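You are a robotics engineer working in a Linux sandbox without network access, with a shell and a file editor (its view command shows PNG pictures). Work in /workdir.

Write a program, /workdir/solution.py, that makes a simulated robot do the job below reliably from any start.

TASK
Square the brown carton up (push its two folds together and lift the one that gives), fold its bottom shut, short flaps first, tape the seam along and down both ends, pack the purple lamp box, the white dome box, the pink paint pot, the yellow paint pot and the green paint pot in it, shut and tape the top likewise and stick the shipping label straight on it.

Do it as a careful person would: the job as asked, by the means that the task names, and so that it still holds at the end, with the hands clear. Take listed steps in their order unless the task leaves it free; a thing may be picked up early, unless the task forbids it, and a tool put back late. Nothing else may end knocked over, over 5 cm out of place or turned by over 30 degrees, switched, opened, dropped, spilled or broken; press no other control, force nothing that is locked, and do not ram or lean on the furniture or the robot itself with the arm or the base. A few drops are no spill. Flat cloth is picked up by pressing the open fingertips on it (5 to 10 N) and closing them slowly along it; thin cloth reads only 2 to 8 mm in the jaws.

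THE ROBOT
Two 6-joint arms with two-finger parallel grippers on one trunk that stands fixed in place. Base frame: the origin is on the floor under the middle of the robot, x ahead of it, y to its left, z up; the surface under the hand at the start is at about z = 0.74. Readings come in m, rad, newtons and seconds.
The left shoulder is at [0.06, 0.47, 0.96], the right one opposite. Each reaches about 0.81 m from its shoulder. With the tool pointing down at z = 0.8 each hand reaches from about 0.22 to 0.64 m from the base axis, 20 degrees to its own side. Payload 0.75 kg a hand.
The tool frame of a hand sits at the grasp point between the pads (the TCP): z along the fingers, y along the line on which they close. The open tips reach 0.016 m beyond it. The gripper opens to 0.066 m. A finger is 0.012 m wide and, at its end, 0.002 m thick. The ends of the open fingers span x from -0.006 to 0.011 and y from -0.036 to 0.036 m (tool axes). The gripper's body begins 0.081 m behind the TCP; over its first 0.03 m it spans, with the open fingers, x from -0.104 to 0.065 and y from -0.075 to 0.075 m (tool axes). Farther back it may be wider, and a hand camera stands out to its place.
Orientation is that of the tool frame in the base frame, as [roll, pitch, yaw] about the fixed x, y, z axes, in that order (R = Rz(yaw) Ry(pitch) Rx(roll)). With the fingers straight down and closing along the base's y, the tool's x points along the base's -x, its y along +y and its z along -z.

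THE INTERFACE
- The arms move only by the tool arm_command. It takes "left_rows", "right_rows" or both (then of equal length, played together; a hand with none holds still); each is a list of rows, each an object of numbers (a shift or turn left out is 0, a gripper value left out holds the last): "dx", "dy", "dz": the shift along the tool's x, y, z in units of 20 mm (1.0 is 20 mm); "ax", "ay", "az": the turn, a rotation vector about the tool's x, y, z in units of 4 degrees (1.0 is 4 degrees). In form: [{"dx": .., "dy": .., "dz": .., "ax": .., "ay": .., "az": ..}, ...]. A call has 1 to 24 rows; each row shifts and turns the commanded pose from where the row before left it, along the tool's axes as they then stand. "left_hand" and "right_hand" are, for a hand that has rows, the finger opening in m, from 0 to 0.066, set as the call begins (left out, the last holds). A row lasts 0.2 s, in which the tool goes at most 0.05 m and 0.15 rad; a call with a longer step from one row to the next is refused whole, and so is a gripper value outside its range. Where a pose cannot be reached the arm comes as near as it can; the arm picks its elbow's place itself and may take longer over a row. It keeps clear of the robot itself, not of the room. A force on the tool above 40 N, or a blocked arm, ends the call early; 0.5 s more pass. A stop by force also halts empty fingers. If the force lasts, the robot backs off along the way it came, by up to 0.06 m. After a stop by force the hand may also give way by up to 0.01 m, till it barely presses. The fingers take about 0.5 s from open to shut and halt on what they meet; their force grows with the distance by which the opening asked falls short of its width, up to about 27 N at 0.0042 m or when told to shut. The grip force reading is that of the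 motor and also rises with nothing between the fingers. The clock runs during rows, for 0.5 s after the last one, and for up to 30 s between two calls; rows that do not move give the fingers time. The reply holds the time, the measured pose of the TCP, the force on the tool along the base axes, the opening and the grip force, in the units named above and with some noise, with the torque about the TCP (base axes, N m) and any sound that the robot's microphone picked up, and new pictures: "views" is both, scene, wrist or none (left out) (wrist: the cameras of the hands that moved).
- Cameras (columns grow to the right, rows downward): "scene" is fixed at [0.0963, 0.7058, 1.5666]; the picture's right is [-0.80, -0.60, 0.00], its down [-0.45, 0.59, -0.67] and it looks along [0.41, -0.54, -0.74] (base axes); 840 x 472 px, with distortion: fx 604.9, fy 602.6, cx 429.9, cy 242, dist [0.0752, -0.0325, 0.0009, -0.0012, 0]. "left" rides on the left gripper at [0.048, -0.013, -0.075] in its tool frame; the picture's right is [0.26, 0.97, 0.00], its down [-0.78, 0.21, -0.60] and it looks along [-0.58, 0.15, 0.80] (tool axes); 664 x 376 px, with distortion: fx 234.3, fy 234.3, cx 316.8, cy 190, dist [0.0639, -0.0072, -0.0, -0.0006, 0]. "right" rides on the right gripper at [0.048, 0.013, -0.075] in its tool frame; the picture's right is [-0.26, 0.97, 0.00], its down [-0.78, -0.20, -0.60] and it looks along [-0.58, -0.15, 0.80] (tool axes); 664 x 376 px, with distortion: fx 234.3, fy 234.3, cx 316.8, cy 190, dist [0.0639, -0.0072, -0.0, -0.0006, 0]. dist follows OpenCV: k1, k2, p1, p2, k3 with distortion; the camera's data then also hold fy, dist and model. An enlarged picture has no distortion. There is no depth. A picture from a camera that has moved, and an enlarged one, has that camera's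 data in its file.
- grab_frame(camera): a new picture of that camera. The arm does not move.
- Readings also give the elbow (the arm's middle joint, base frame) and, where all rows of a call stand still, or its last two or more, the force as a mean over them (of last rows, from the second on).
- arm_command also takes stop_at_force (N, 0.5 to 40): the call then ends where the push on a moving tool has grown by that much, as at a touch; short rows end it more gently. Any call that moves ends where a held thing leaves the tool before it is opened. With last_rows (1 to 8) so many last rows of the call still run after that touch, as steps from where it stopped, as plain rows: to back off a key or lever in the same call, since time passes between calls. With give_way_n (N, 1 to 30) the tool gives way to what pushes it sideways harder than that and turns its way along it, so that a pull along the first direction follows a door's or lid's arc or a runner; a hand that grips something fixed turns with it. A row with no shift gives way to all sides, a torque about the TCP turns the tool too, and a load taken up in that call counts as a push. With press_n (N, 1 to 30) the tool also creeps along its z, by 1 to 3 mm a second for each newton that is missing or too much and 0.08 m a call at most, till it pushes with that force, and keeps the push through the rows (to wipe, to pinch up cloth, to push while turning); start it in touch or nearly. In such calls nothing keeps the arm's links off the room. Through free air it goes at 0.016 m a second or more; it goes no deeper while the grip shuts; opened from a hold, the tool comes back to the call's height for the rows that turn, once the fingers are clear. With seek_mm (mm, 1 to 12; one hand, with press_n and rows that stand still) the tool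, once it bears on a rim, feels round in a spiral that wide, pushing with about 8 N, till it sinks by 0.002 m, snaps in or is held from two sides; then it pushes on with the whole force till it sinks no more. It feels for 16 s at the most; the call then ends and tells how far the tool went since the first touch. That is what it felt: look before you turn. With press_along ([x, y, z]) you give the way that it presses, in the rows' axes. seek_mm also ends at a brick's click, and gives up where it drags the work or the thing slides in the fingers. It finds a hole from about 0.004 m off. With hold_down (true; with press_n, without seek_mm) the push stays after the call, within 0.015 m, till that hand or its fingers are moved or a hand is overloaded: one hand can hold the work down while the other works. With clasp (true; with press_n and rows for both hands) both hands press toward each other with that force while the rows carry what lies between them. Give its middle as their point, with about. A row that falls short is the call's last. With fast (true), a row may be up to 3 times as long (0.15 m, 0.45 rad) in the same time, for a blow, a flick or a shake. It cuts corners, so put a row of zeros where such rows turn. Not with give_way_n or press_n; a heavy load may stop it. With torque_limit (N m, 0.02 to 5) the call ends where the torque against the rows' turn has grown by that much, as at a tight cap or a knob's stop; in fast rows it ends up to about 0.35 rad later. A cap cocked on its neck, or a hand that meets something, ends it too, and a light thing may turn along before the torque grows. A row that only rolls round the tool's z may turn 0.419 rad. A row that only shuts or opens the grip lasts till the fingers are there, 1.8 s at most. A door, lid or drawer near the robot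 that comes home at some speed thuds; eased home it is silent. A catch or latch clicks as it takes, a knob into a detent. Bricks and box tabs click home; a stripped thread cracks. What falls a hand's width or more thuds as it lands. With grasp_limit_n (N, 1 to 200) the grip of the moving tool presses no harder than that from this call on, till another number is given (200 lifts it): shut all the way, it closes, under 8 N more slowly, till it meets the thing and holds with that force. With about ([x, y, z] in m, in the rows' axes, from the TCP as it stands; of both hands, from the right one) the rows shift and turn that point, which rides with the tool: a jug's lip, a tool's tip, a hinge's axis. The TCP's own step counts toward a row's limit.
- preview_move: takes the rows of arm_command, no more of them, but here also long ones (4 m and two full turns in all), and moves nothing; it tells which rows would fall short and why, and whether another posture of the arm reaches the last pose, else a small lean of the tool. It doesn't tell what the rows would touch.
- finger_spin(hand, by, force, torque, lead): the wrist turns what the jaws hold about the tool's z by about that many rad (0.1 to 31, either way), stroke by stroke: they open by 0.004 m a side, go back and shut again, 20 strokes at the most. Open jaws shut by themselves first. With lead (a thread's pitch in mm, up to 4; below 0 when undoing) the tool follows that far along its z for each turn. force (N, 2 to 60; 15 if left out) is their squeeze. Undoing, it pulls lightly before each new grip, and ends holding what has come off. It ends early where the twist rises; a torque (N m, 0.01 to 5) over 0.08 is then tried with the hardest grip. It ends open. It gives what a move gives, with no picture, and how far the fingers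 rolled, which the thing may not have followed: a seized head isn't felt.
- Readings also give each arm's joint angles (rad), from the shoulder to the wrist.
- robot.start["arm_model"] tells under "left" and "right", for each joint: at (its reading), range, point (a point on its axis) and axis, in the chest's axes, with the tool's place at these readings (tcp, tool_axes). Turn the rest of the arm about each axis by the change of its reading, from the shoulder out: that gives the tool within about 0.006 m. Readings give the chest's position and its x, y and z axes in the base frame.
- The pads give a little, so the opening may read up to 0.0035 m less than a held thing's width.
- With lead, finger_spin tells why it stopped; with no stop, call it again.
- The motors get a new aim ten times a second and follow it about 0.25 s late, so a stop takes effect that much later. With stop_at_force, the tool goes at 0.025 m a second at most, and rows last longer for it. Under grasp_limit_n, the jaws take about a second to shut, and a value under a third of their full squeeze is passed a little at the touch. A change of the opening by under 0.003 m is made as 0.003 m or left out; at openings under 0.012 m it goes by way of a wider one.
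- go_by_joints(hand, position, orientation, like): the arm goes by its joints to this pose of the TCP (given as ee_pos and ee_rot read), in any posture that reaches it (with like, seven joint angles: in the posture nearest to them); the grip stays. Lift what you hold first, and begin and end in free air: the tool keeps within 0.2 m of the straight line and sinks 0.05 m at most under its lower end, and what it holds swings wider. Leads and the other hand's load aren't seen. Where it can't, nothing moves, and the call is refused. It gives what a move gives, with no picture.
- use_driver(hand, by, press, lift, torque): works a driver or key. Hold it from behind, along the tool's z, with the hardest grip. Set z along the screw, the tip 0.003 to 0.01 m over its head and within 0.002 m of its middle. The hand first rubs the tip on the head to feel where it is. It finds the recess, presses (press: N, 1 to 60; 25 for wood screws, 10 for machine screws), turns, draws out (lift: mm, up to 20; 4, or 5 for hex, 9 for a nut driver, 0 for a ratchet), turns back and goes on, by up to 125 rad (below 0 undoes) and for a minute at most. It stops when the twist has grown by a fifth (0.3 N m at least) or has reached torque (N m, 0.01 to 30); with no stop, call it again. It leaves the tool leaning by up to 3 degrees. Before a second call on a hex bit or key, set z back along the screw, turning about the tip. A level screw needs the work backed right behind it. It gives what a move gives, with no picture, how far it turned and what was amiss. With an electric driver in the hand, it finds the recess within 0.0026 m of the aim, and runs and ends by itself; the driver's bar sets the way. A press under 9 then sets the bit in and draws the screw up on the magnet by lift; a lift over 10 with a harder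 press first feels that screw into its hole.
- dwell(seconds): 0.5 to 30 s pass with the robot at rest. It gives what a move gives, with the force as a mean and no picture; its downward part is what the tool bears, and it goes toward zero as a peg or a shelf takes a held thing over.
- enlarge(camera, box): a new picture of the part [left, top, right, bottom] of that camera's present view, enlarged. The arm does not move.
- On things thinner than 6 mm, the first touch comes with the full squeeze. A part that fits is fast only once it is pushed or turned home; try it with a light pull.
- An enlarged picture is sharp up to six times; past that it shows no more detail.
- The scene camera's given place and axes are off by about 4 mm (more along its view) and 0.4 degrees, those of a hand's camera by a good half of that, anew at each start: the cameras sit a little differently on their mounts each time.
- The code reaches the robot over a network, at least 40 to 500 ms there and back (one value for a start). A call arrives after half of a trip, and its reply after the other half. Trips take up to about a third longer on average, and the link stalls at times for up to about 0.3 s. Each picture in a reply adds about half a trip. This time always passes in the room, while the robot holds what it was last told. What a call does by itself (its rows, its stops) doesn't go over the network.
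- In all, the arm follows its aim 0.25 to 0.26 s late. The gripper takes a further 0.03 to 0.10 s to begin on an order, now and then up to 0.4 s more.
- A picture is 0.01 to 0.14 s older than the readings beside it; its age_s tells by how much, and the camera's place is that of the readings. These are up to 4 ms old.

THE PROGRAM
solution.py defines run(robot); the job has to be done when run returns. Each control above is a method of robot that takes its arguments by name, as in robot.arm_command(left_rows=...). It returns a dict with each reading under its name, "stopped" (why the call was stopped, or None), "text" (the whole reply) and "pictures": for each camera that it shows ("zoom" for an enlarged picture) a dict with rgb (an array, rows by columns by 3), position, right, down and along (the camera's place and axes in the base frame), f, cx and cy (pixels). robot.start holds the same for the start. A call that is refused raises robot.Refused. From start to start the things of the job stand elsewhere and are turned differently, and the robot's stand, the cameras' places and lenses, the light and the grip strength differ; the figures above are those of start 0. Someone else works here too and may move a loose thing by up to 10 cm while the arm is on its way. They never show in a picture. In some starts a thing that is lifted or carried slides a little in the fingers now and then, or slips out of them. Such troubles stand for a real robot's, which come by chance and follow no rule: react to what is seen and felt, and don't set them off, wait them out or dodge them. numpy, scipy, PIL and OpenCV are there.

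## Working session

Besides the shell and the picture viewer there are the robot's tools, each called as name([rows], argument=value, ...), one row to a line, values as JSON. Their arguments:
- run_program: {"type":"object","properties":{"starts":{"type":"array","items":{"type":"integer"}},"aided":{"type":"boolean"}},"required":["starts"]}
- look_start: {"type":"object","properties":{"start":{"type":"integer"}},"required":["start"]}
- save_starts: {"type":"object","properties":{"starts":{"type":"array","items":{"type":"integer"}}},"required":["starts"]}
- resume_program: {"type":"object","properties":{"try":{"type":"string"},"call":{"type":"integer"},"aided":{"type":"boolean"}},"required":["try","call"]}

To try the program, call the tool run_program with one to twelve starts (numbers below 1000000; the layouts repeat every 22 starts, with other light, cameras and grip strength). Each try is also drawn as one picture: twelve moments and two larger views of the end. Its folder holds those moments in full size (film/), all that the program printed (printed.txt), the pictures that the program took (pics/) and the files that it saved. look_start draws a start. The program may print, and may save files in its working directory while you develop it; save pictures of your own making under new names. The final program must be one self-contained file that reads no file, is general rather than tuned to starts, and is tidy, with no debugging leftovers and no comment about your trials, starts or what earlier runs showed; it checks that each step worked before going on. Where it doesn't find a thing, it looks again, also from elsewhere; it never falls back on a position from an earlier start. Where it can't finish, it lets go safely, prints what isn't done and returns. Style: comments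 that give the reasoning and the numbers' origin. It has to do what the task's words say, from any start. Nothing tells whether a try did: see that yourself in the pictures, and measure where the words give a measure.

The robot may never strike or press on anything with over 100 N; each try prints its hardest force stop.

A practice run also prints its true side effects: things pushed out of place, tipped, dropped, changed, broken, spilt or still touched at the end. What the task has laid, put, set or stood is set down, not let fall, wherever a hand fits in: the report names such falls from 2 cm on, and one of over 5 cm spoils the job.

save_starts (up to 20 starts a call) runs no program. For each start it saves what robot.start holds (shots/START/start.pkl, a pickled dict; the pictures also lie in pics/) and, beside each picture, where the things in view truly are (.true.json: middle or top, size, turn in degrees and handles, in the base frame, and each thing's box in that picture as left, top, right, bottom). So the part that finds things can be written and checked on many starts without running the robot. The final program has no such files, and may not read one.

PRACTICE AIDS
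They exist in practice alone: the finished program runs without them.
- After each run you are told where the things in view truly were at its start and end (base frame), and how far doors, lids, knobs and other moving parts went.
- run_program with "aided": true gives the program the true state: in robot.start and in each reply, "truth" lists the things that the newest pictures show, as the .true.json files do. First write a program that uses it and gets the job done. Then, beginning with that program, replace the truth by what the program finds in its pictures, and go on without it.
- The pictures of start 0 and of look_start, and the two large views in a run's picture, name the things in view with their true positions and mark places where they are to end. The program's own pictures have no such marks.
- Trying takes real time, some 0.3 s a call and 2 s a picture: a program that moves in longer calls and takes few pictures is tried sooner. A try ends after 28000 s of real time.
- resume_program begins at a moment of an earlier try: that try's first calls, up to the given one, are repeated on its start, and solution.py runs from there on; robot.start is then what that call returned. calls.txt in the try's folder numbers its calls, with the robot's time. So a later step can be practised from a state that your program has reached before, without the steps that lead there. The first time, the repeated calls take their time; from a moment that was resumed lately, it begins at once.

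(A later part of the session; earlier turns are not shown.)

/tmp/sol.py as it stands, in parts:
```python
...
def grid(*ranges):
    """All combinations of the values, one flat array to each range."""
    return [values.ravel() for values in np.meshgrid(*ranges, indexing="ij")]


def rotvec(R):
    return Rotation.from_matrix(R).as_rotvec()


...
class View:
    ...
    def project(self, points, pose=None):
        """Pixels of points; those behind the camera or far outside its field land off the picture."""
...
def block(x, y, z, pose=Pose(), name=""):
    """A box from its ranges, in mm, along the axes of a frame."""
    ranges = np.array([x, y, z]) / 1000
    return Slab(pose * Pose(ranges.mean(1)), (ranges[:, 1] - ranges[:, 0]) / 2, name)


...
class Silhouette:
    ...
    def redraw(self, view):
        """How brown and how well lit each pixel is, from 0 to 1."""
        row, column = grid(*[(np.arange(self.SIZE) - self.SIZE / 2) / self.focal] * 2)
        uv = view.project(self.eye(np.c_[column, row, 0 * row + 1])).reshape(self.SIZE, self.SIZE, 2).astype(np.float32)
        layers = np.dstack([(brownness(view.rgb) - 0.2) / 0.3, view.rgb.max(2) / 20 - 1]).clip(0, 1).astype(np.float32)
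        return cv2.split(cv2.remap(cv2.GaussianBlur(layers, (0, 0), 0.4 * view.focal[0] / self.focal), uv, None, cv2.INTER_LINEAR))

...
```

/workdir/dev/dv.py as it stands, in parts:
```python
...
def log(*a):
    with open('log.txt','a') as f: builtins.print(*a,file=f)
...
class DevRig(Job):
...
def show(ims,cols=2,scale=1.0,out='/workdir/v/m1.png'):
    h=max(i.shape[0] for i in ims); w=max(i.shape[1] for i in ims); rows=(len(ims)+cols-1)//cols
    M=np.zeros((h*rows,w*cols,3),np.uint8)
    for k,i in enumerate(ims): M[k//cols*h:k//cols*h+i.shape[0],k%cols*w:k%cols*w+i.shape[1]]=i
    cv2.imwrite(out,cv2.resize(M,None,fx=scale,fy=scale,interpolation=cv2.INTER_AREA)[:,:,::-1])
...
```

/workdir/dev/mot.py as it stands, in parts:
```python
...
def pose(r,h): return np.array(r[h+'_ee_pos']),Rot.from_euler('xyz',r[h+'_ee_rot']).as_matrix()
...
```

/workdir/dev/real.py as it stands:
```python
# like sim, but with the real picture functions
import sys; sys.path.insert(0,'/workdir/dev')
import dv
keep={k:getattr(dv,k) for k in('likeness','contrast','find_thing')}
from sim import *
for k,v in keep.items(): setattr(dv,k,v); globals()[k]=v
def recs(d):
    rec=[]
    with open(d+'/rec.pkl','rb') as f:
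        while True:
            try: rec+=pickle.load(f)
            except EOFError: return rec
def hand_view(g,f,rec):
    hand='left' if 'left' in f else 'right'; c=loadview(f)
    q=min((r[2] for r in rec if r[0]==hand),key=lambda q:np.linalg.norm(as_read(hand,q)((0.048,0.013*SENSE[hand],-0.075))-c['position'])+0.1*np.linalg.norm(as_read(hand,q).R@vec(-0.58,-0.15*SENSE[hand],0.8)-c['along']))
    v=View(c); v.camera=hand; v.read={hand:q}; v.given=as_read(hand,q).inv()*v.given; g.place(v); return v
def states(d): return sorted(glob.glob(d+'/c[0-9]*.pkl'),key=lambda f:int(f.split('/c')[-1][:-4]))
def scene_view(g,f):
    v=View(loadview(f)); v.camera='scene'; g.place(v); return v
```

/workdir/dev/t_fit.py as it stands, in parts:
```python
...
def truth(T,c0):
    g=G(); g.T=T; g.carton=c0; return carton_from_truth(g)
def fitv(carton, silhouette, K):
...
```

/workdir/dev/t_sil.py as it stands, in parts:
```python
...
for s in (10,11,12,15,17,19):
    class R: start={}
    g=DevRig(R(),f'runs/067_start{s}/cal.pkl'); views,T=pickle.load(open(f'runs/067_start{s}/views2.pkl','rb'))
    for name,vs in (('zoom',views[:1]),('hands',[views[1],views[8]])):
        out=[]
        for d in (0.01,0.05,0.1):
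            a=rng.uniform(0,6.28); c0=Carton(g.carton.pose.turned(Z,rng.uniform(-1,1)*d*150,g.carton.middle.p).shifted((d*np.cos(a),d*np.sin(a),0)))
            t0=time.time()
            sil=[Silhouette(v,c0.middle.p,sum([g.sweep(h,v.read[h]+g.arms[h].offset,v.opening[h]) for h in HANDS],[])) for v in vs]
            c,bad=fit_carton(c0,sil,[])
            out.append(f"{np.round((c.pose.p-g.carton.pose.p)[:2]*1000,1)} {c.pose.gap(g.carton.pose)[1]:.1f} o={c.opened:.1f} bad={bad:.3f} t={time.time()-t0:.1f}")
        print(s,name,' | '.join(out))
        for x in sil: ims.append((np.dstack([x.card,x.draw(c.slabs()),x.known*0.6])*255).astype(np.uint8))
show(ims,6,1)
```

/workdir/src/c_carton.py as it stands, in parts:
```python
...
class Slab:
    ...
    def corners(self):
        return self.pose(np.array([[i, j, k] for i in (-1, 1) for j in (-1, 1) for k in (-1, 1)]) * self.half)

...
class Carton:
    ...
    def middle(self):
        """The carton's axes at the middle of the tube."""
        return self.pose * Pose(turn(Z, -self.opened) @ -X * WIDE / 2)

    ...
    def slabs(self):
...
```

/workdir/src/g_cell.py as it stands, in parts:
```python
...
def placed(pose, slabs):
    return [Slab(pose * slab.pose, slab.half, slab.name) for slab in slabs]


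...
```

View /workdir/v/m1.png

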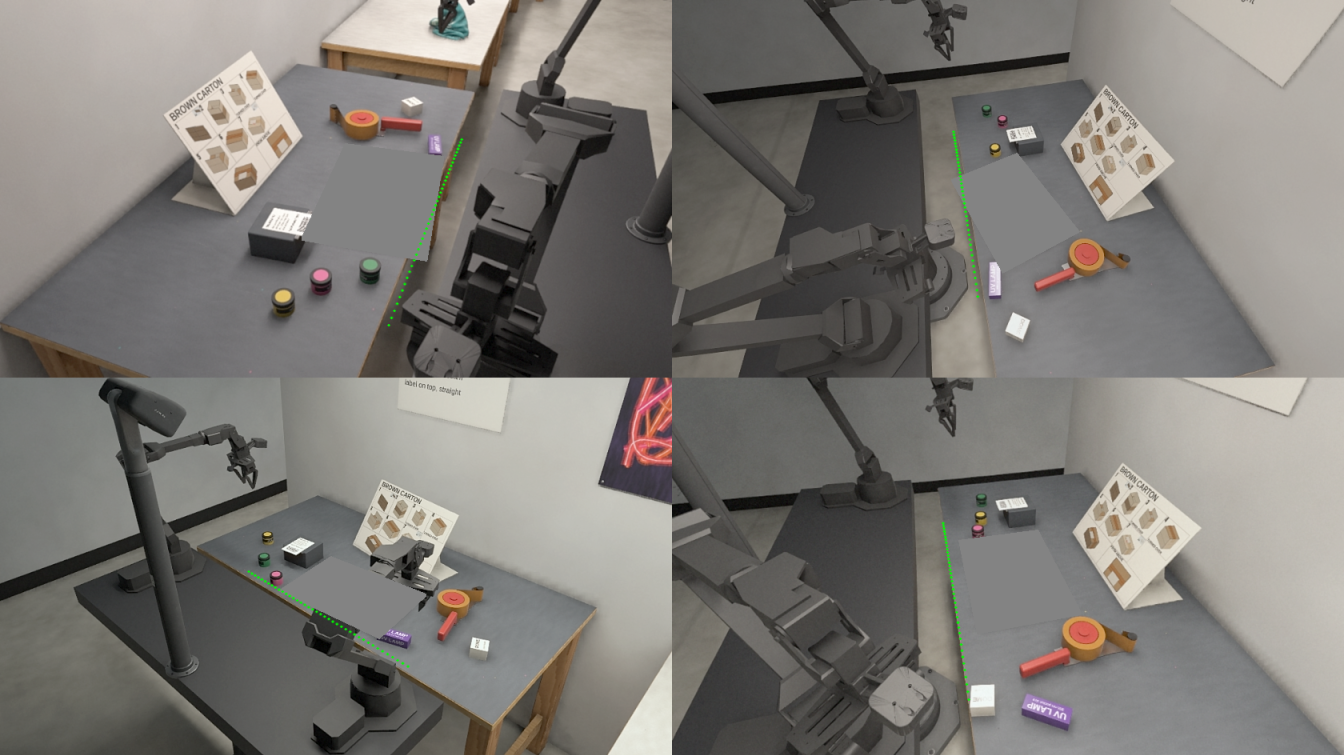

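```bash
cd /workdir/dev && grep -n "edge" ../src/*.py | grep "self.edge" ; python - <<'E'
import re
s=open('t_fit.py').read()
s=s[:s.index('out={}')]+'''
class R: start={}
out={}
for d in sorted(glob.glob('/workdir/runs/099_*')+glob.glob('/workdir/runs/100_*'))[int(sys.argv[1])::2]:
    g=DevRig(R(),sorted(glob.glob(d+'/c1[0-9][0-9].pkl'))[0]); b=g.backdrop
    hole=(b.rgb==99).all(2); hole=cv2.morphologyEx(hole.astype(np.uint8),cv2.MORPH_OPEN,np.ones((5,5)))>0
    strip=cv2.fillConvexPoly(np.zeros(hole.shape,np.uint8),cv2.convexHull(b.project(block((150,g.edge*1000+40),(-400,400),(740,741)).corners()).astype(np.int32)),1)>0
    b.rgb=np.full_like(b.rgb,99); b.rgb[hole&strip]=(170,130,85); k=0
    for f in sorted(glob.glob(d+'/see*.pkl')):
        (v,),c0,free,c,T,n,(s,)=pickle.load(open(f,'rb'))
        if n>260: break
        if not c0.stands or c0.shut or c0.flaps['front',-1]>75: continue
        k+=1
        if k>7: break
        t=truth(T,c0)
        if abs(t.opened-90)>5: continue
        alike=cv2.dilate(np.minimum(2*s.redraw(b)[0],1),np.ones((5,5))); s.known=s.known*(1-s.card*alike)
        for K in (3,):
            c=fitv(c0,s,K); e=np.r_[(c.middle.p-t.middle.p)[:2]*1000,np.degrees(rotvec(c.pose.R@t.pose.R.T))[2],c.opened-t.opened]
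            out.setdefault(K,{}).setdefault(d[-2:],[]).append(e)
for K,r in out.items():
    for st,e in r.items(): e=np.array(e); print('  ',st,'mean',np.round(e.mean(0),1),'ptp',np.round(np.ptp(e,axis=0),1))
'''
open('t_fit.py','w').write(s)
E
(python t_fit.py 0 > /tmp/a0 & python t_fit.py 1 > /tmp/a1; wait); sort /tmp/a0 /tmp/a1; cat ../src/h_carry.py
```

```text
../src/g_cell.py:199:        self.edge = min([slab.corners()[:, 0].min() for slab in feet] + [slab.corners()[:, 0].min() + 0.015 for slab in self.carton.slabs()])
../src/h_carry.py:124:            x, y, yaw = grid(np.arange(self.edge + 0.03, 0.62, 0.015), np.arange(0.2, 0.56, 0.015) * np.sign(here.p[1]),
../src/h_carry.py:130:                     + 4 * np.linalg.norm(spots.p - here.p, axis=1) + np.where(x - half > self.edge, 0, np.inf))
../src/i_square.py:45:        price[middle[:, 0] < self.edge + 0.1] = np.inf
../src/j_turn.py:10:        return upright_carton(max(0.39, self.edge + 0.1), y, np.radians(yaw), end)
   37 mean [-1.1 -0.8  0.1  1.1] ptp [2.2 1.5 0.4 1.2]
   40 mean [-2.9  0.9  0.2 -0.1] ptp [1.1 1.9 0.5 0.9]
   41 mean [-4.8 -0.6  0.1 -0. ] ptp [0.7 1.7 1.2 1.4]
   43 mean [-6.3 -0.9  0.  -0.4] ptp [1.  1.6 0.5 0.8]
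   44 mean [ 0.6 -0.2  1.3 -1.3] ptp [4.5 2.5 2.8 1.7]
   45 mean [ 1.8  3.5 -0.2  0.1] ptp [1.3 1.9 0.2 0.6]
   46 mean [3.5 4.2 0.2 0.4] ptp [1.5 3.4 0.5 0.6]
   47 mean [-1.2  0.1 -0.   0.5] ptp [1.1 1.  0.6 0.4]
   48 mean [-3.4  0.9  0.3  0.5] ptp [0.9 1.9 0.8 0.7]
   49 mean [ 3.2 -2.9  0.6 -0.5] ptp [1.9 1.2 0.4 1. ]
   50 mean [-2.9 -2.3  0.5  0.5] ptp [1.2 1.6 0.5 0.9]
   51 mean [ 1.5 -2.1 -0.2 -0.3] ptp [0.5 1.7 0.2 0.7]
   52 mean [-2.1 -1.1 -0.1  0.1] ptp [1.5 1.8 0.5 0.4]
   53 mean [-2.9  1.3  0.3 -1.3] ptp [1.  1.7 0.6 0.6]
   54 mean [ 2.5 -4.  -0.8  0.6] ptp [0.7 0.6 0.4 0.6]
   55 mean [ 1.6  1.7  0.3 -0.3] ptp [1.8 2.3 1.3 0.8]
   57 mean [-4.5 -4.3 -0.4 -0.1] ptp [2.  1.9 0.8 0.8]
   58 mean [-3.3  3.   0.8 -0.7] ptp [2.6 1.6 1.1 1. ]


# ------------------------------------------------------- moving the goods

WORK_SPACE = [block((200, 640), (-220, 250), (740, 800))]
# For each of the goods its place on the carton's floor and where it comes down (mm, along and across
# the seam), and its turn. They keep to the middle, since the short flaps swing far down while they are creased.
SLOTS = {"lamp": ((-35, -32), (-31, -20), 90), "dome": ((19, -59), (25, -47), 0), "pink": ((-23, 62), (-23, 53), 0),
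         "yellow": ((15, -9), (22, 1), 0), "green": ((23, 38), (31, 46), 0)}
FLOOR = 2 * BOARD - 2 * DECK      # the inside of the bottom, from the deck
WIDTHS = {"gun": 0.023, **{name: SIZES[name][1] / 1000 for name in ITEMS}}
GRIP_DEPTH = 0.013                # the fingertips go this far below a thing's top; higher up the fingers are thick


def room_round(name, poses, others):
    """How near a thing would come to a shape, at each of these poses."""
    parts = Shape.of(PARTS[name])
    return Shape(poses[:, None](parts.p), poses.R[:, None] @ parts.R, parts.half).gaps(others, 0.06)


class Carrying(Cell):

    def plan_carry(self, name, goals, price, way_down, leans):
        """The best hand, opening and grip to move a thing to one of these poses, and the tracks at both ends.

        With way_down it comes down at that point, and slides on from there."""
        width, height = np.array(SIZES[name][1:]) / 1000
        spins = Pose(R=turn(Z, np.arange(0, 360, SYMMETRY[name])))
        which, spin = grid(np.arange(len(goals.p)), np.arange(len(spins.p)))
        picks, places, found = self.things[name] * spins, goals[which] * spins[spin], []
        aside = 0 if way_down is None else way_down - places.p
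        for hand in HANDS:
            arm, others = self.arms[hand], self.obstacles(hand, [name, "contents"], other_arm=False)
            fingers, body = (self.gaps(hand, others, width + 0.006, tips=tips) for tips in (0, len(FINGER)))
            # What is packed already just slides aside, so the fingers may brush it.
            goods = self.gaps(hand, self.room + self.contents(), width + 0.006)
            for lean, play in zip(*grid(leans, [0.02, 0.01])):
                # Leaning fingers reach a little past the middle, so that their pads bear on a round thing too.
                R, opening = turn(Y, lean) @ DOWN, min(width + play, OPEN)
                grip = tip_at(vec(0.005 * R[0, 2], 0, height / 2 - GRIP_DEPTH), R)
                take, put, empty = picks * grip, places * grip, self.gaps(hand, others, opening, tips=1)
                try:
                    _, pick, one = best_track(arm, stack([take.shifted(Z * 0.06), take]), lambda q, k: crowding(empty(q), 0.001, 0.012),
                                              2 * np.abs(take.R[:, 2, 1]))
                    _, place, two = best_track(arm, stack([put.shifted(aside + Z * up) for up in (self.headroom(), 0.04, 0)] + [put]),
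                                               lambda q, k: crowding(fingers(q), -0.005, 0.004) / 3 + crowding(body(q), 0.002, 0.016)
                                               + crowding(goods(q), -0.014, 0.004), np.asarray(price)[which], near=pick[1])
                    found.append((one + two + (lean / 30) ** 2 - 200 * play, hand, opening, grip, pick, place))
                    log("  carry", name, hand, lean, round(one, 2), round(two, 2))
                except Trouble:
                    pass
        if not found:
            raise NoRoom(f"neither hand can move the {name}")
        return min(found, key=lambda f: f[0])[1:]

    def headroom(self):
        return 0.14 if self.carton.stands else 0.06

    def has(self, hand, name):
        """Whether the jaws stand at this thing's width. The pads give by up to 3.5 mm, and the gun may lever them apart."""
        return -0.006 < self.opening(hand) - WIDTHS[name] < (0.016 if name == "gun" else 0.004)

    def holds(self, hand, name):
        if not self.has(hand, name):
            raise Trouble(f"the {name} is not in the {hand} hand as it should be")

    def pick_up(self, hand, name, opening, grip, track):
        arm = self.arms[hand]
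        self.go(hand, track[0], opening)
        take = self.see_thing(name, hand) * forward(hand, track[1])
        self.move(**{hand: take}, speed=0.08)
        self.settle(hand)
        self.grip(hand, 0.0)
        self.held(hand, name, "gripped")
        self.holds(hand, name)
        if not tipped(self.things[name]):
            self.see_thing(name, hand, in_jaws=True)
        self.taken = self.things.pop(name), arm.solve(take.shifted(Z * 0.06)), arm.q
        arm.carried, arm.load, arm.weight = name, placed(grip.inv(), PARTS[name]), (0.6, TIP)
        self.move(**{hand: take.shifted(Z * 0.06)}, speed=0.1)
        self.held(hand, name, "lifted")
        self.holds(hand, name)

    def set_down(self, hand, place, above, on, aside=np.zeros(3)):
        """Bring what the hand carries to its place; it comes down `aside` of that, and slides into it."""
        arm, goal = self.arms[hand], forward(hand, on)
        name = arm.carried
        self.go(hand, above)
        self.held(hand, name, "over")
        self.holds(hand, name)
        self.move(**{hand: goal.shifted(aside + Z * 0.045)}, speed=0.1)
        self.settle(hand)
        self.move(**{hand: [goal.shifted(aside + Z * 0.007), goal.shifted(Z * 0.004), goal]}, speed=0.04)
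        # The joints' friction leaves the hand a little short.
        self.move(**{hand: goal.shifted(np.clip(goal.p - self.at(hand).p, -0.005, 0.005))}, speed=0.03)
        self.held(hand, name, "placed")
        log("placed high", name, round((self.at(hand).p[2] - goal.p[2]) * 1000, 1))
        self.holds(hand, name)
        # Fingers that rest on a neighbour keep a thing up to 15 mm high; on top of one, it is 30 mm or more.
        if self.at(hand).p[2] - goal.p[2] > 0.018:
            self.move(**{hand: [goal.shifted(aside + Z * 0.05), forward(hand, above)]}, speed=0.08)
            raise Trouble(f"the {name} came down on something")
        self.things[name] = place
        arm.unload()
        self.grip(hand, WIDTHS[name] + 0.007)
        self.move(**{hand: [goal.shifted(Z * 0.05), forward(hand, above)]}, speed=0.1)

    def carry(self, name, goals, price, leans, way_down=None):
        """Move a thing to the best of these poses. Tells which hand did it."""
        hand, opening, grip, pick, place = self.plan_carry(name, goals, price, way_down, leans)
        self.park(OTHER[hand])
        self.pick_up(hand, name, opening, grip, pick)
        beside, on = forward(hand, place[-2]), forward(hand, place[-1])
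        self.set_down(hand, on * grip.inv(), place[0], place[-1], beside.p - on.p)
        return hand

    def clear(self, space):
        """Set aside those of the goods that stand in this space, and stand up any that lie on their side."""
        space = Shape.of([slab for slab in space if slab.corners()[:, 2].min() < TABLE + 0.06])
        for name in sorted(set(ITEMS) - set(self.packed), key=lambda name: -abs(self.things[name].p[1])):
            here = self.things[name]
            if room_round(name, here[None], space)[0] > 0.012 and not tipped(here):
                continue
            x, y, yaw = grid(np.arange(self.edge + 0.03, 0.62, 0.015), np.arange(0.2, 0.56, 0.015) * np.sign(here.p[1]),
                             np.arange(0, SYMMETRY[name], 30))
            spots = Pose(np.c_[x, y, 0 * x + TABLE + HEIGHTS[name]], turn(Z, yaw))
            half = np.abs(spots.R[:, 0]) @ SIZES[name] / 2000
            others = Shape.of(self.obstacles("left", (name, "carton"), other_arm=False)[1:])
            price = (crowding(room_round(name, spots, space), 0.015, 0.03) + crowding(room_round(name, spots, others), 0.015, 0.055) / 3
                     + 4 * np.linalg.norm(spots.p - here.p, axis=1) + np.where(x - half > self.edge, 0, np.inf))
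            best = np.argsort(price)[:40:4]
            log("clear", name, here.p, spots.p[best[0]], price[best[0]])
            # A pot that lies is taken with the fingers leaning one way and set down with them leaning the other.
            # For that its lid has to face the robot; if it does not, the pot is turned round first.
            if tipped(here) and here.R[0, 2] > -0.3:
                self.carry(name, Pose(spots.p[best] + Z * 0.003, turn(Y, [-90] * len(best))), price[best], (-90, -75, 75, 90))
            self.carry(name, spots[best], price[best], np.outer([-1, 1], [30, 45, 60]).ravel() if tipped(here) else (-20, 0, 20))

    def pack(self, name):
        if name in self.packed:       # it slipped out of the hand over the carton
            return
        (*places, yaw), deck = SLOTS[name], self.carton.deck
        slot, way_down = np.c_[np.array(places) / 1000, [FLOOR + HEIGHTS[name]] * 2]
        # What is packed already may have come to lie in the way down, which is then shifted clear of it.
        shifts = np.stack(grid(np.arange(-6, 7) * 0.002, np.arange(-3, 4) * 0.002, [0]), -1)
        others = Shape.of(self.contents() + [slab for slab in self.carton.slabs() if slab.name[1] == 0])
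        gaps = np.minimum(room_round(name, deck * Pose(way_down + shifts, turn(Z, yaw)), others), 0.007 + 0.003 * self.tries)
        way_down = way_down + shifts[np.argmax(gaps - 0.3 * np.linalg.norm(shifts, axis=1))]
        log("way down", name, way_down)
        # If the hand cannot get as far as the slot, the thing stays nearer to where it comes down.
        goals = deck * Pose(np.linspace(slot, way_down, 3), turn(Z, yaw))
        hand = self.carry(name, goals, (0, 3, 6), range(-45, 46, 5), deck(way_down))
        self.packed[name] = deck.inv() * self.things.pop(name)
        self.see_goods(hand)

    def see_goods(self, hand):
        """Look straight down into the carton, past the open fingers, and measure what is in it."""
        deck = self.carton.deck
        height, roll = grid([0.2, 0.23], np.arange(0, 360, 15))
        poses = deck * Pose(np.outer(height, Z), turn(Z, roll) @ DOWN @ turn(Y, 14)) * Pose(-CAMERA)
        gaps = self.gaps(hand, self.obstacles(hand), OPEN)
        self.go(hand, best_track(self.arms[hand], poses[:, None], lambda q, k: crowding(gaps(q)), near=self.arms[hand].q)[1][0], OPEN)
        view = self.look(hand)
        for name, pose in self.packed.items():
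            seen = find_thing(name, [view], deck * pose)
            if seen and seen.gap(deck * pose)[0] < 0.03:
                self.packed[name] = deck.inv() * seen
            self.saw_packed(name, seen)

    def outer_edge(self, name):
        """How far from the middle a packed thing reaches along the seam."""
        pose, size = self.packed[name], np.array(SIZES[name]) / 1000
        return abs(pose.p[0]) + (size[0] if name in POTS else np.abs(pose.R[0]) @ size) / 2

    def jut(self, name):
        """How far a packed thing stands in the arc that a short flap's edge sweeps. It may stand on a bottom flap."""
        drop = HALF_SHORT_WALL - DECK - FLOOR - BOARD - SIZES[name][2] / 1000
        return self.outer_edge(name) - LONG / 2 + np.sqrt(FLAP ** 2 - drop ** 2)

    def tuck(self, name):
        """Rake a packed thing toward the middle with the shut fingers."""
        (x, y, _), deck, way = self.packed[name].p, self.carton.deck, self.jut(name) + 0.003
        out, rim = np.sign(x) * deck.R[:, 0], deck((np.sign(x) * self.outer_edge(name), y, FLOOR + SIZES[name][2] / 1000))
        R, tips = deck.R @ leanings(50, 5), np.concatenate([block(x, (-thick, thick), z).corners() for x, thick, z in FINGER[:3]])
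        tips = (tips - TIP) @ np.swapaxes(R, 1, 2) - Z * GRIP_DEPTH
        touch = tip_at(rim - Z * GRIP_DEPTH - np.outer(np.where(tips[..., 2] < 0.002, tips @ out, 0).min(1), out), R)
        steps = stack([touch.shifted(out * off + Z * up) for off, up in ((0, 0.1), (0.009, 0.03), (0.009, 0), (-way, 0))])
        found = []
        for hand in HANDS:
            gaps = self.gaps(hand, self.room + self.carton.slabs(), 0.0)
            with suppress(Trouble):
                _, track, cost = best_track(self.arms[hand], steps, lambda q, k: crowding(gaps(q), 0.0, 0.012), 10 * (1 + R[:, 2, 2]))
                found.append((cost, track, hand))
        if not found:
            raise NoRoom(f"the {name} cannot be reached in the carton")
        _, track, hand = min(found, key=lambda f: f[0])
        log("tuck", name, way, hand, _)
        poses = [forward(hand, q) for q in track]
        self.park(OTHER[hand])
        self.go(hand, track[0], 0.0)
        for pose, speed in zip(poses[1:], (0.1, 0.04, 0.02)):
            self.move(**{hand: pose}, speed=speed)
            self.settle(hand)
        self.move(**{hand: [poses[3].shifted(out * 0.005), poses[1], poses[0]]}, speed=0.08)
        self.packed[name] = self.packed[name].shifted(-np.sign(x) * way * X)

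    def make_way(self):
        """See that the goods leave the short flaps room, by a little more than a measurement errs."""
        for _ in range(5):
            self.see_goods("left")
            name = max(self.packed, key=self.jut)
            if self.jut(name) < -0.0015:
                return
            self.tuck(name)
            self.look_round()
```

```bash
cd /workdir/dev && python - <<'E'
from dv import *
import re
class R: start={}
for d in sorted(glob.glob('/workdir/runs/09[5-9]_*')+glob.glob('/workdir/runs/100_*')):
    fs=sorted(glob.glob(d+'/c[0-9][0-9].pkl'))
    if not fs: continue
    g=DevRig(R(),fs[0])
    side={s:min([sl.corners()[:,0].min() for n in (*ITEMS,'feeder') if np.sign(g.things[n].p[1])==s for sl in placed(g.things[n],PARTS[n])],default=9) for s in (1,-1)}
    cm=min(sl.corners()[:,0].min() for sl in g.carton.slabs())
    cl=[l.split('[')[0].split()[1]+' '+' > '.join(' '.join(f'{float(v):.3f}' for v in m.split()[:2]) for m in re.findall(r'\[(.*?)\]',l)) for l in open(d+'/log.txt') if l.startswith('clear')]
    print(d[-7:],int(d[-2:])%22,f'edge {g.edge:.3f} L {side[1]:.3f} R {side[-1]:.3f} C {cm:.3f}',' | '.join(dict.fromkeys(cl)))
E
cat t_all.py sim.py | head -120
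```

```text
start20 20 edge 0.332 L 0.445 R 0.360 C 0.318 pink 0.598 0.247 > 0.602 0.305
start23 1 edge 0.260 L 0.291 R 0.260 C 0.281 yellow 0.314 0.264 > 0.305 0.305 | lamp 0.284 -0.250 > 0.290 -0.305 | lamp 0.281 -0.245 > 0.290 -0.305
start25 3 edge 0.320 L 0.356 R 0.353 C 0.304 lamp 0.394 -0.331 > 0.380 -0.380 | green 0.379 0.273 > 0.350 0.305 | pink 0.462 0.240 > 0.560 0.320
start26 4 edge 0.265 L 0.369 R 0.314 C 0.249 lamp 0.345 -0.336 > 0.310 -0.365
start27 5 edge 0.239 L 0.265 R 0.262 C 0.224 green 0.288 0.191 > 0.269 0.320 | green 0.350 0.242 > 0.269 0.320
start28 6 edge 0.323 L 0.376 R 0.369 C 0.308 pink 0.461 0.226 > 0.443 0.425
start32 10 edge 0.338 L 0.338 R 0.345 C 0.343 
start33 11 edge 0.283 L 0.381 R 0.283 C 0.343 pink 0.404 0.252 > 0.328 0.305
start34 12 edge 0.250 L 0.334 R 0.282 C 0.235 yellow 0.488 0.253 > 0.505 0.305 | pink 0.358 0.166 > 0.295 0.305
start37 15 edge 0.284 L 0.311 R 0.284 C 0.386 lamp 0.332 -0.252 > 0.329 -0.395 | pink 0.337 0.165 > 0.314 0.380 | yellow 0.334 0.072 > 0.614 0.305 | lamp 0.329 -0.395 > 0.344 -0.410
start38 16 edge 0.266 L 0.355 R 0.327 C 0.250 lamp 0.350 -0.272 > 0.326 -0.275
start39 17 edge 0.225 L 0.316 R 0.307 C 0.210 lamp 0.330 -0.260 > 0.330 -0.305
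start37 15 edge 0.283 L 0.311 R 0.283 C 0.386 lamp 0.331 -0.253 > 0.328 -0.395 | pink 0.336 0.165 > 0.313 0.380 | yellow 0.334 0.071 > 0.613 0.305
start40 18 edge 0.298 L 0.356 R 0.298 C 0.339 yellow 0.394 0.285 > 0.358 0.305
start41 19 edge 0.270 L 0.381 R 0.327 C 0.255 
start44 0 edge 0.304 L 0.304 R 0.332 C 0.306 lamp 0.366 -0.297 > 0.349 -0.365 | pink 0.327 0.239 > 0.334 0.470
start46 2 edge 0.234 L 0.262 R 0.277 C 0.218 lamp 0.310 -0.341 > 0.294 -0.380 | green 0.380 0.206 > 0.279 0.305
start51 7 edge 0.301 L 0.359 R 0.301 C 0.290 lamp 0.371 -0.209 > 0.421 -0.410
start43 21 edge 0.302 L 0.409 R 0.313 C 0.287 pink 0.522 0.323 > 0.482 0.410 | green 0.433 0.312 > 0.392 0.320
start45 1 edge 0.256 L 0.294 R 0.256 C 0.286 yellow 0.317 0.263 > 0.301 0.305 | lamp 0.282 -0.244 > 0.286 -0.305
start47 3 edge 0.320 L 0.357 R 0.352 C 0.305 lamp 0.393 -0.334 > 0.380 -0.380 | green 0.380 0.272 > 0.350 0.305 | pink 0.463 0.235 > 0.560 0.305
start48 4 edge 0.269 L 0.371 R 0.318 C 0.253 lamp 0.350 -0.337 > 0.315 -0.365
start49 5 edge 0.239 L 0.266 R 0.261 C 0.225 green 0.289 0.190 > 0.269 0.335
start50 6 edge 0.323 L 0.377 R 0.369 C 0.308 pink 0.461 0.225 > 0.443 0.440 | pink 0.370 0.232 > 0.353 0.425
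start52 8 edge 0.260 L 0.315 R 0.291 C 0.240 lamp 0.322 -0.292 > 0.320 -0.290 | green 0.338 0.269 > 0.290 0.320
start53 9 edge 0.281 L 0.281 R 0.326 C 0.321 lamp 0.345 -0.388 > 0.326 -0.470 | pink 0.342 0.178 > 0.415 0.335 | pink 0.342 0.181 > 0.415 0.335
start54 10 edge 0.339 L 0.339 R 0.344 C 0.343 lamp 0.365 -0.364 > 0.504 -0.515
start55 11 edge 0.284 L 0.384 R 0.284 C 0.345 pink 0.408 0.249 > 0.329 0.305
start57 13 edge 0.235 L 0.261 R 0.235 C 0.288 
start58 14 edge 0.311 L 0.452 R 0.345 C 0.294 lamp 0.373 -0.369 > 0.371 -0.365 | yellow 0.475 0.193 > 0.446 0.305
from sim import *
import faulthandler; faulthandler.dump_traceback_later(int(os.environ.get("TO",500)),exit=True)
import traceback
os.makedirs(f'/tmp/dry/{os.getpid()}',exist_ok=True); os.chdir(f'/tmp/dry/{os.getpid()}')
ks=[int(a) for a in sys.argv[1:]] or range(20)
for k in ks:
    open('log.txt','w'); g=Sim(k); t0=time.time(); msg='ok'
    try: work(g)
    except (RuntimeError,Trouble) as e: msg=f'step {g.k} '+[l for l in open('log.txt') if l.startswith('TROUBLE')][-1].strip()
    L=open('log.txt').read(); open(f'/tmp/dry/log{k}.txt','w').write(L); L=L.splitlines()
    pickle.dump((g.trail,g.edge),open(f'/tmp/dry/trail{k}.pkl','wb'))
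    print(k,msg,g.n,'calls',round(g.rows*0.2),'s',f'{time.time()-t0:.0f}s',[l.split()[1] for l in L if l.startswith('clear')],
      'stand',[l.split()[1][0]+l.split()[2][:4] for l in L if l.startswith('stand')],'lay',[l.split()[2][0]+l.split()[3][:4] for l in L if l.startswith('lay down')],
      'flap',[round(float(l.split()[3])) for l in L if l.startswith('flap')],'hold',[round(float(l.split()[1])) for l in L if l.startswith('hold')],flush=True)
# the job with no robot: arms go where they are told, things are where they are believed
import sys,os; sys.path.insert(0,'/workdir/dev'); os.makedirs('/tmp/dry',exist_ok=True); os.chdir('/tmp/dry')
import dv
from dv import *
LAY=pickle.load(open('/workdir/st/layouts.pkl','rb'))
class Sim(DevRig):
    def __init__(s,k):
        L=LAY[k]; s.T={}; s.heard=''; s.n=0; s.rows=0; s.trail=[]; s.halt=True; s.arms={h:Arm(h) for h in HANDS}; s.left,s.right=s.arms['left'],s.arms['right']
        s.scene=View({**L['eye'],'rgb':np.zeros((472,840,3),np.uint8)}); s.scene_fix=Pose(); s.blank(); s.reply={'clock':0}
        s.rests={h:s.resting(h) for h in HANDS}
        for h,a in s.arms.items(): a.q=s.rests[h]; a.sent=a.aim; a.width=OPEN
        s.call('x'); s.things={n:Pose(*p) for n,p in L['things'].items()}; s.carton=flat_carton(*L['flat']); s.bound_table()
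    def call(s,name,**a):
        for h in HANDS:
            s.reply[h+'_joint angles']=np.insert(s.arms[h].q,2,0); s.reply[h+'_width']=s.arms[h].width; s.reply[h+'_force']=0
        s.rows+=len(a.get('left_rows',a.get('right_rows',[]))); s.n+=1; s.reply.update(stopped=None,text=''); s.heard+='rip'+(' snap' if getattr(s,'stop',None) and s.stop[3]<0 and s.stop[2]<-50 else ''); return s.reply
    def note(s,*a): pass
    def save(s,*a): pass
    def see_carton(s,*a,**k): pass
    def held(s,*a): pass
    def has(s,*a): return True
    def pinches(s,*a): pass
    def see_gun(s,*a,**k): pass
    def pry(s): return getattr(s,'PRY',25) if s.stop[0]>0.125 and s.levered<0 and (s.stop[3] or s.stop[2]<-43 and s.stop[1]<-0.02) else 0
    def feel_table(s,*a): return dict.fromkeys(HANDS,0.0)
    def look_round(s): [s.park(h) for h in HANDS]
    def bear(s,*a,**k): return (Squaring.bear(s,*a,**k),0.41-0.01*(a[0][-1][0]==21))[1]
    def play(s,tracks,*a,**k):
        for h,t in tracks.items(): s.trail+=[(getattr(s,'k',0),h,q,s.arms[h].width,s.arms[h].load) for q in t[::2]]
        return Rig.play(s,tracks,*a,**k)
    def at(s,hand): return forward(hand,getattr(s,'rest_on',{}).get(hand,s.joints(hand)))
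    def see_thing(s,*a,**k): return Pose()
    def look(s,*a,**k): pass
dv.likeness=lambda *a:None
dv.contrast=lambda v,i,o,poses,w:1-np.linalg.norm(poses.p-poses.p.mean(0),axis=1)
dv.snap=dv.roll=lambda *a,**k:None
dv.find_thing=lambda n,v,last=None:last if n=="label" and last.p[2]>0.83 else None
Arm.pressing=lambda s,q,*a:q
def plot(g,extra=(),txt=''):
    im=np.full((300,520,3),255,np.uint8); P=lambda p:(int((0.7-p[1])*370),int((0.9-p[0])*370))
    for x in np.arange(0.2,0.81,0.1): cv2.line(im,P((x,-0.7)),P((x,0.7)),(225,225,225),1)
    for y in np.arange(-0.6,0.61,0.1): cv2.line(im,P((0.1,y)),P((0.9,y)),(225,225,225) if abs(y)>.01 else (150,150,150),1)
    cv2.line(im,P((g.edge,-0.7)),P((g.edge,0.7)),(255,150,150),1)
    def draw(slabs,col):
        for b in slabs: cv2.polylines(im,[cv2.convexHull(np.array([P(c) for c in b.corners()]))],True,col,1)
    for slabs,col in extra: draw(slabs,col)
    C={'pink':(255,100,160),'yellow':(220,190,0),'green':(0,150,0),'lamp':(130,0,200),'dome':(0,150,200),'gun':(255,0,0)}
    for n,p in g.things.items(): draw(placed(p,PARTS[n]),C.get(n,(0,0,0)))
    draw(g.carton.slabs(),(170,120,60)); cv2.putText(im,txt,(5,20),0,0.55,(0,0,0),1); cv2.rectangle(im,(0,0),(519,299),(0,0,0)); return im
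def from_state(path):
    open('log.txt','w'); g=Sim(3); st=pickle.load(open(path if path[0]=='/' else '/workdir/runs/'+path,'rb')); rep=g.reply; g.__dict__.update(st); g.reply=rep; SHOULDER.update(st['shoulder']); g.T={}; g.halt=True; g.call('x'); return g
def tail(*keys): print(''.join(l[:200].rstrip()+'\n' for l in open('log.txt') if l.strip().startswith(keys)),end='')
```

```bash
cd /workdir/dev && cat > t_edge.py <<'E'
from real import *
class R: start={}
ims=[]; seen=set()
for d in sorted(glob.glob('/workdir/runs/09[5-9]_*')+glob.glob('/workdir/runs/100_*'))[::-1]:
    fs=sorted(glob.glob(d+'/c[0-9][0-9].pkl')); lay=int(d[-2:])%22
    if not fs or lay in seen: continue
    seen.add(lay)
    g=DevRig(R(),fs[0]); v=scene_view(g,sorted(glob.glob(d+'/pics/00[3-9]_scene.png'))[0])
    x,y=grid(np.arange(0.45,0.15,-0.002),np.arange(0.7,-0.7,-0.003))
    uv=v.project(np.c_[x,y,0*x+TABLE]).reshape(150,-1,2).astype(np.float32)
    im=np.clip(255*(cv2.remap(v.rgb,uv,None,cv2.INTER_LINEAR)/255)**0.7,0,255).astype(np.uint8)
    r=int((0.45-g.edge)/0.002); im[r,::4]=(0,255,0)
    for xx in (0.2,0.25,0.3,0.35): im[int((0.45-xx)/0.002),:8]=(255,255,0)
    cv2.putText(im,f'{d[-2:]} L{lay} {g.edge:.3f}',(10,16),0,0.5,(255,255,0),1); ims.append(im)
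show(ims,3)
E
python t_edge.py
```

```text
Traceback (most recent call last):
  File "/workdir/dev/t_edge.py", line 10, in <module>
    uv=v.project(np.c_[x,y,0*x+TABLE]).reshape(150,-1,2).astype(np.float32)
       ~~~~~~~~~~~~~~~~~~~~~~~~~~~~~~~~~~~~~~~^^^^^^^^^^
ValueError: cannot reshape array of size 141034 into shape (150,newaxis,2)
```

View /workdir/v/m1.png

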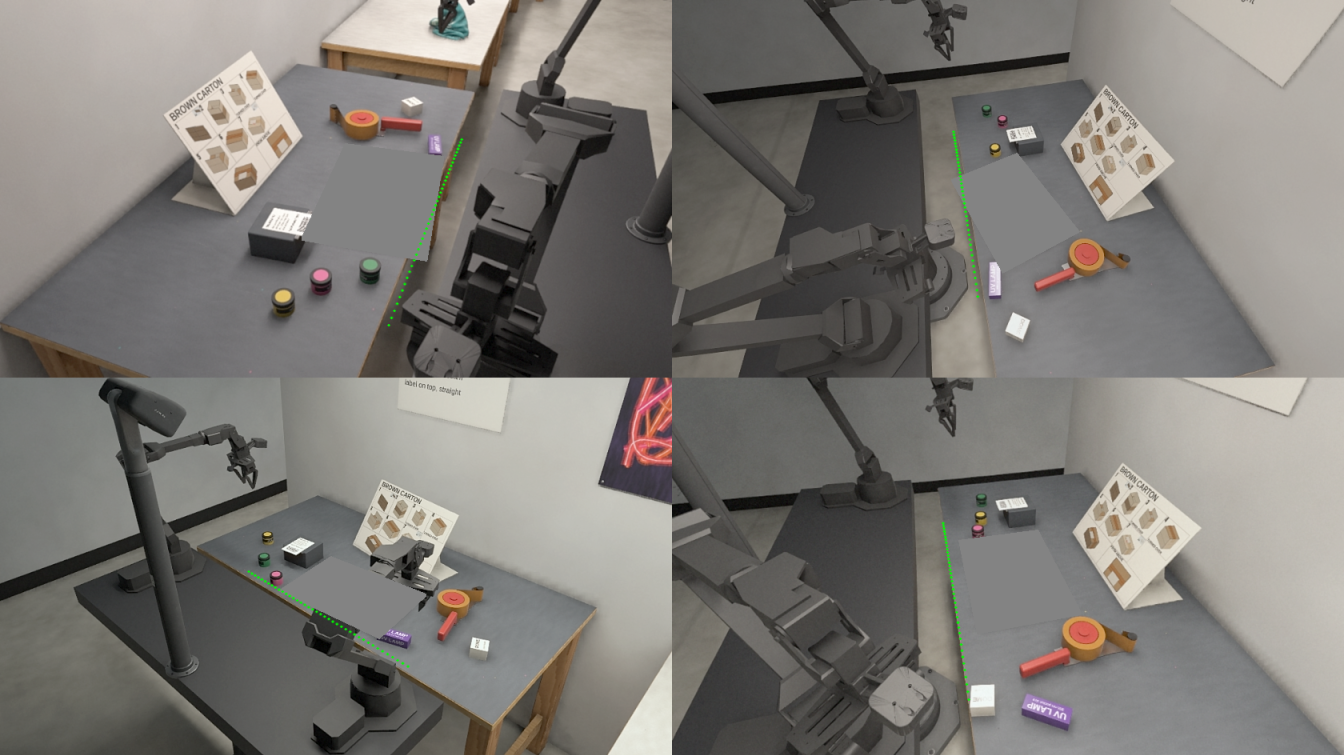

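```bash
cd /workdir/dev && sed -i 's/reshape(150,-1,2)/reshape(151,-1,2)/' t_edge.py && python t_edge.py
```

```text
(no output)
```

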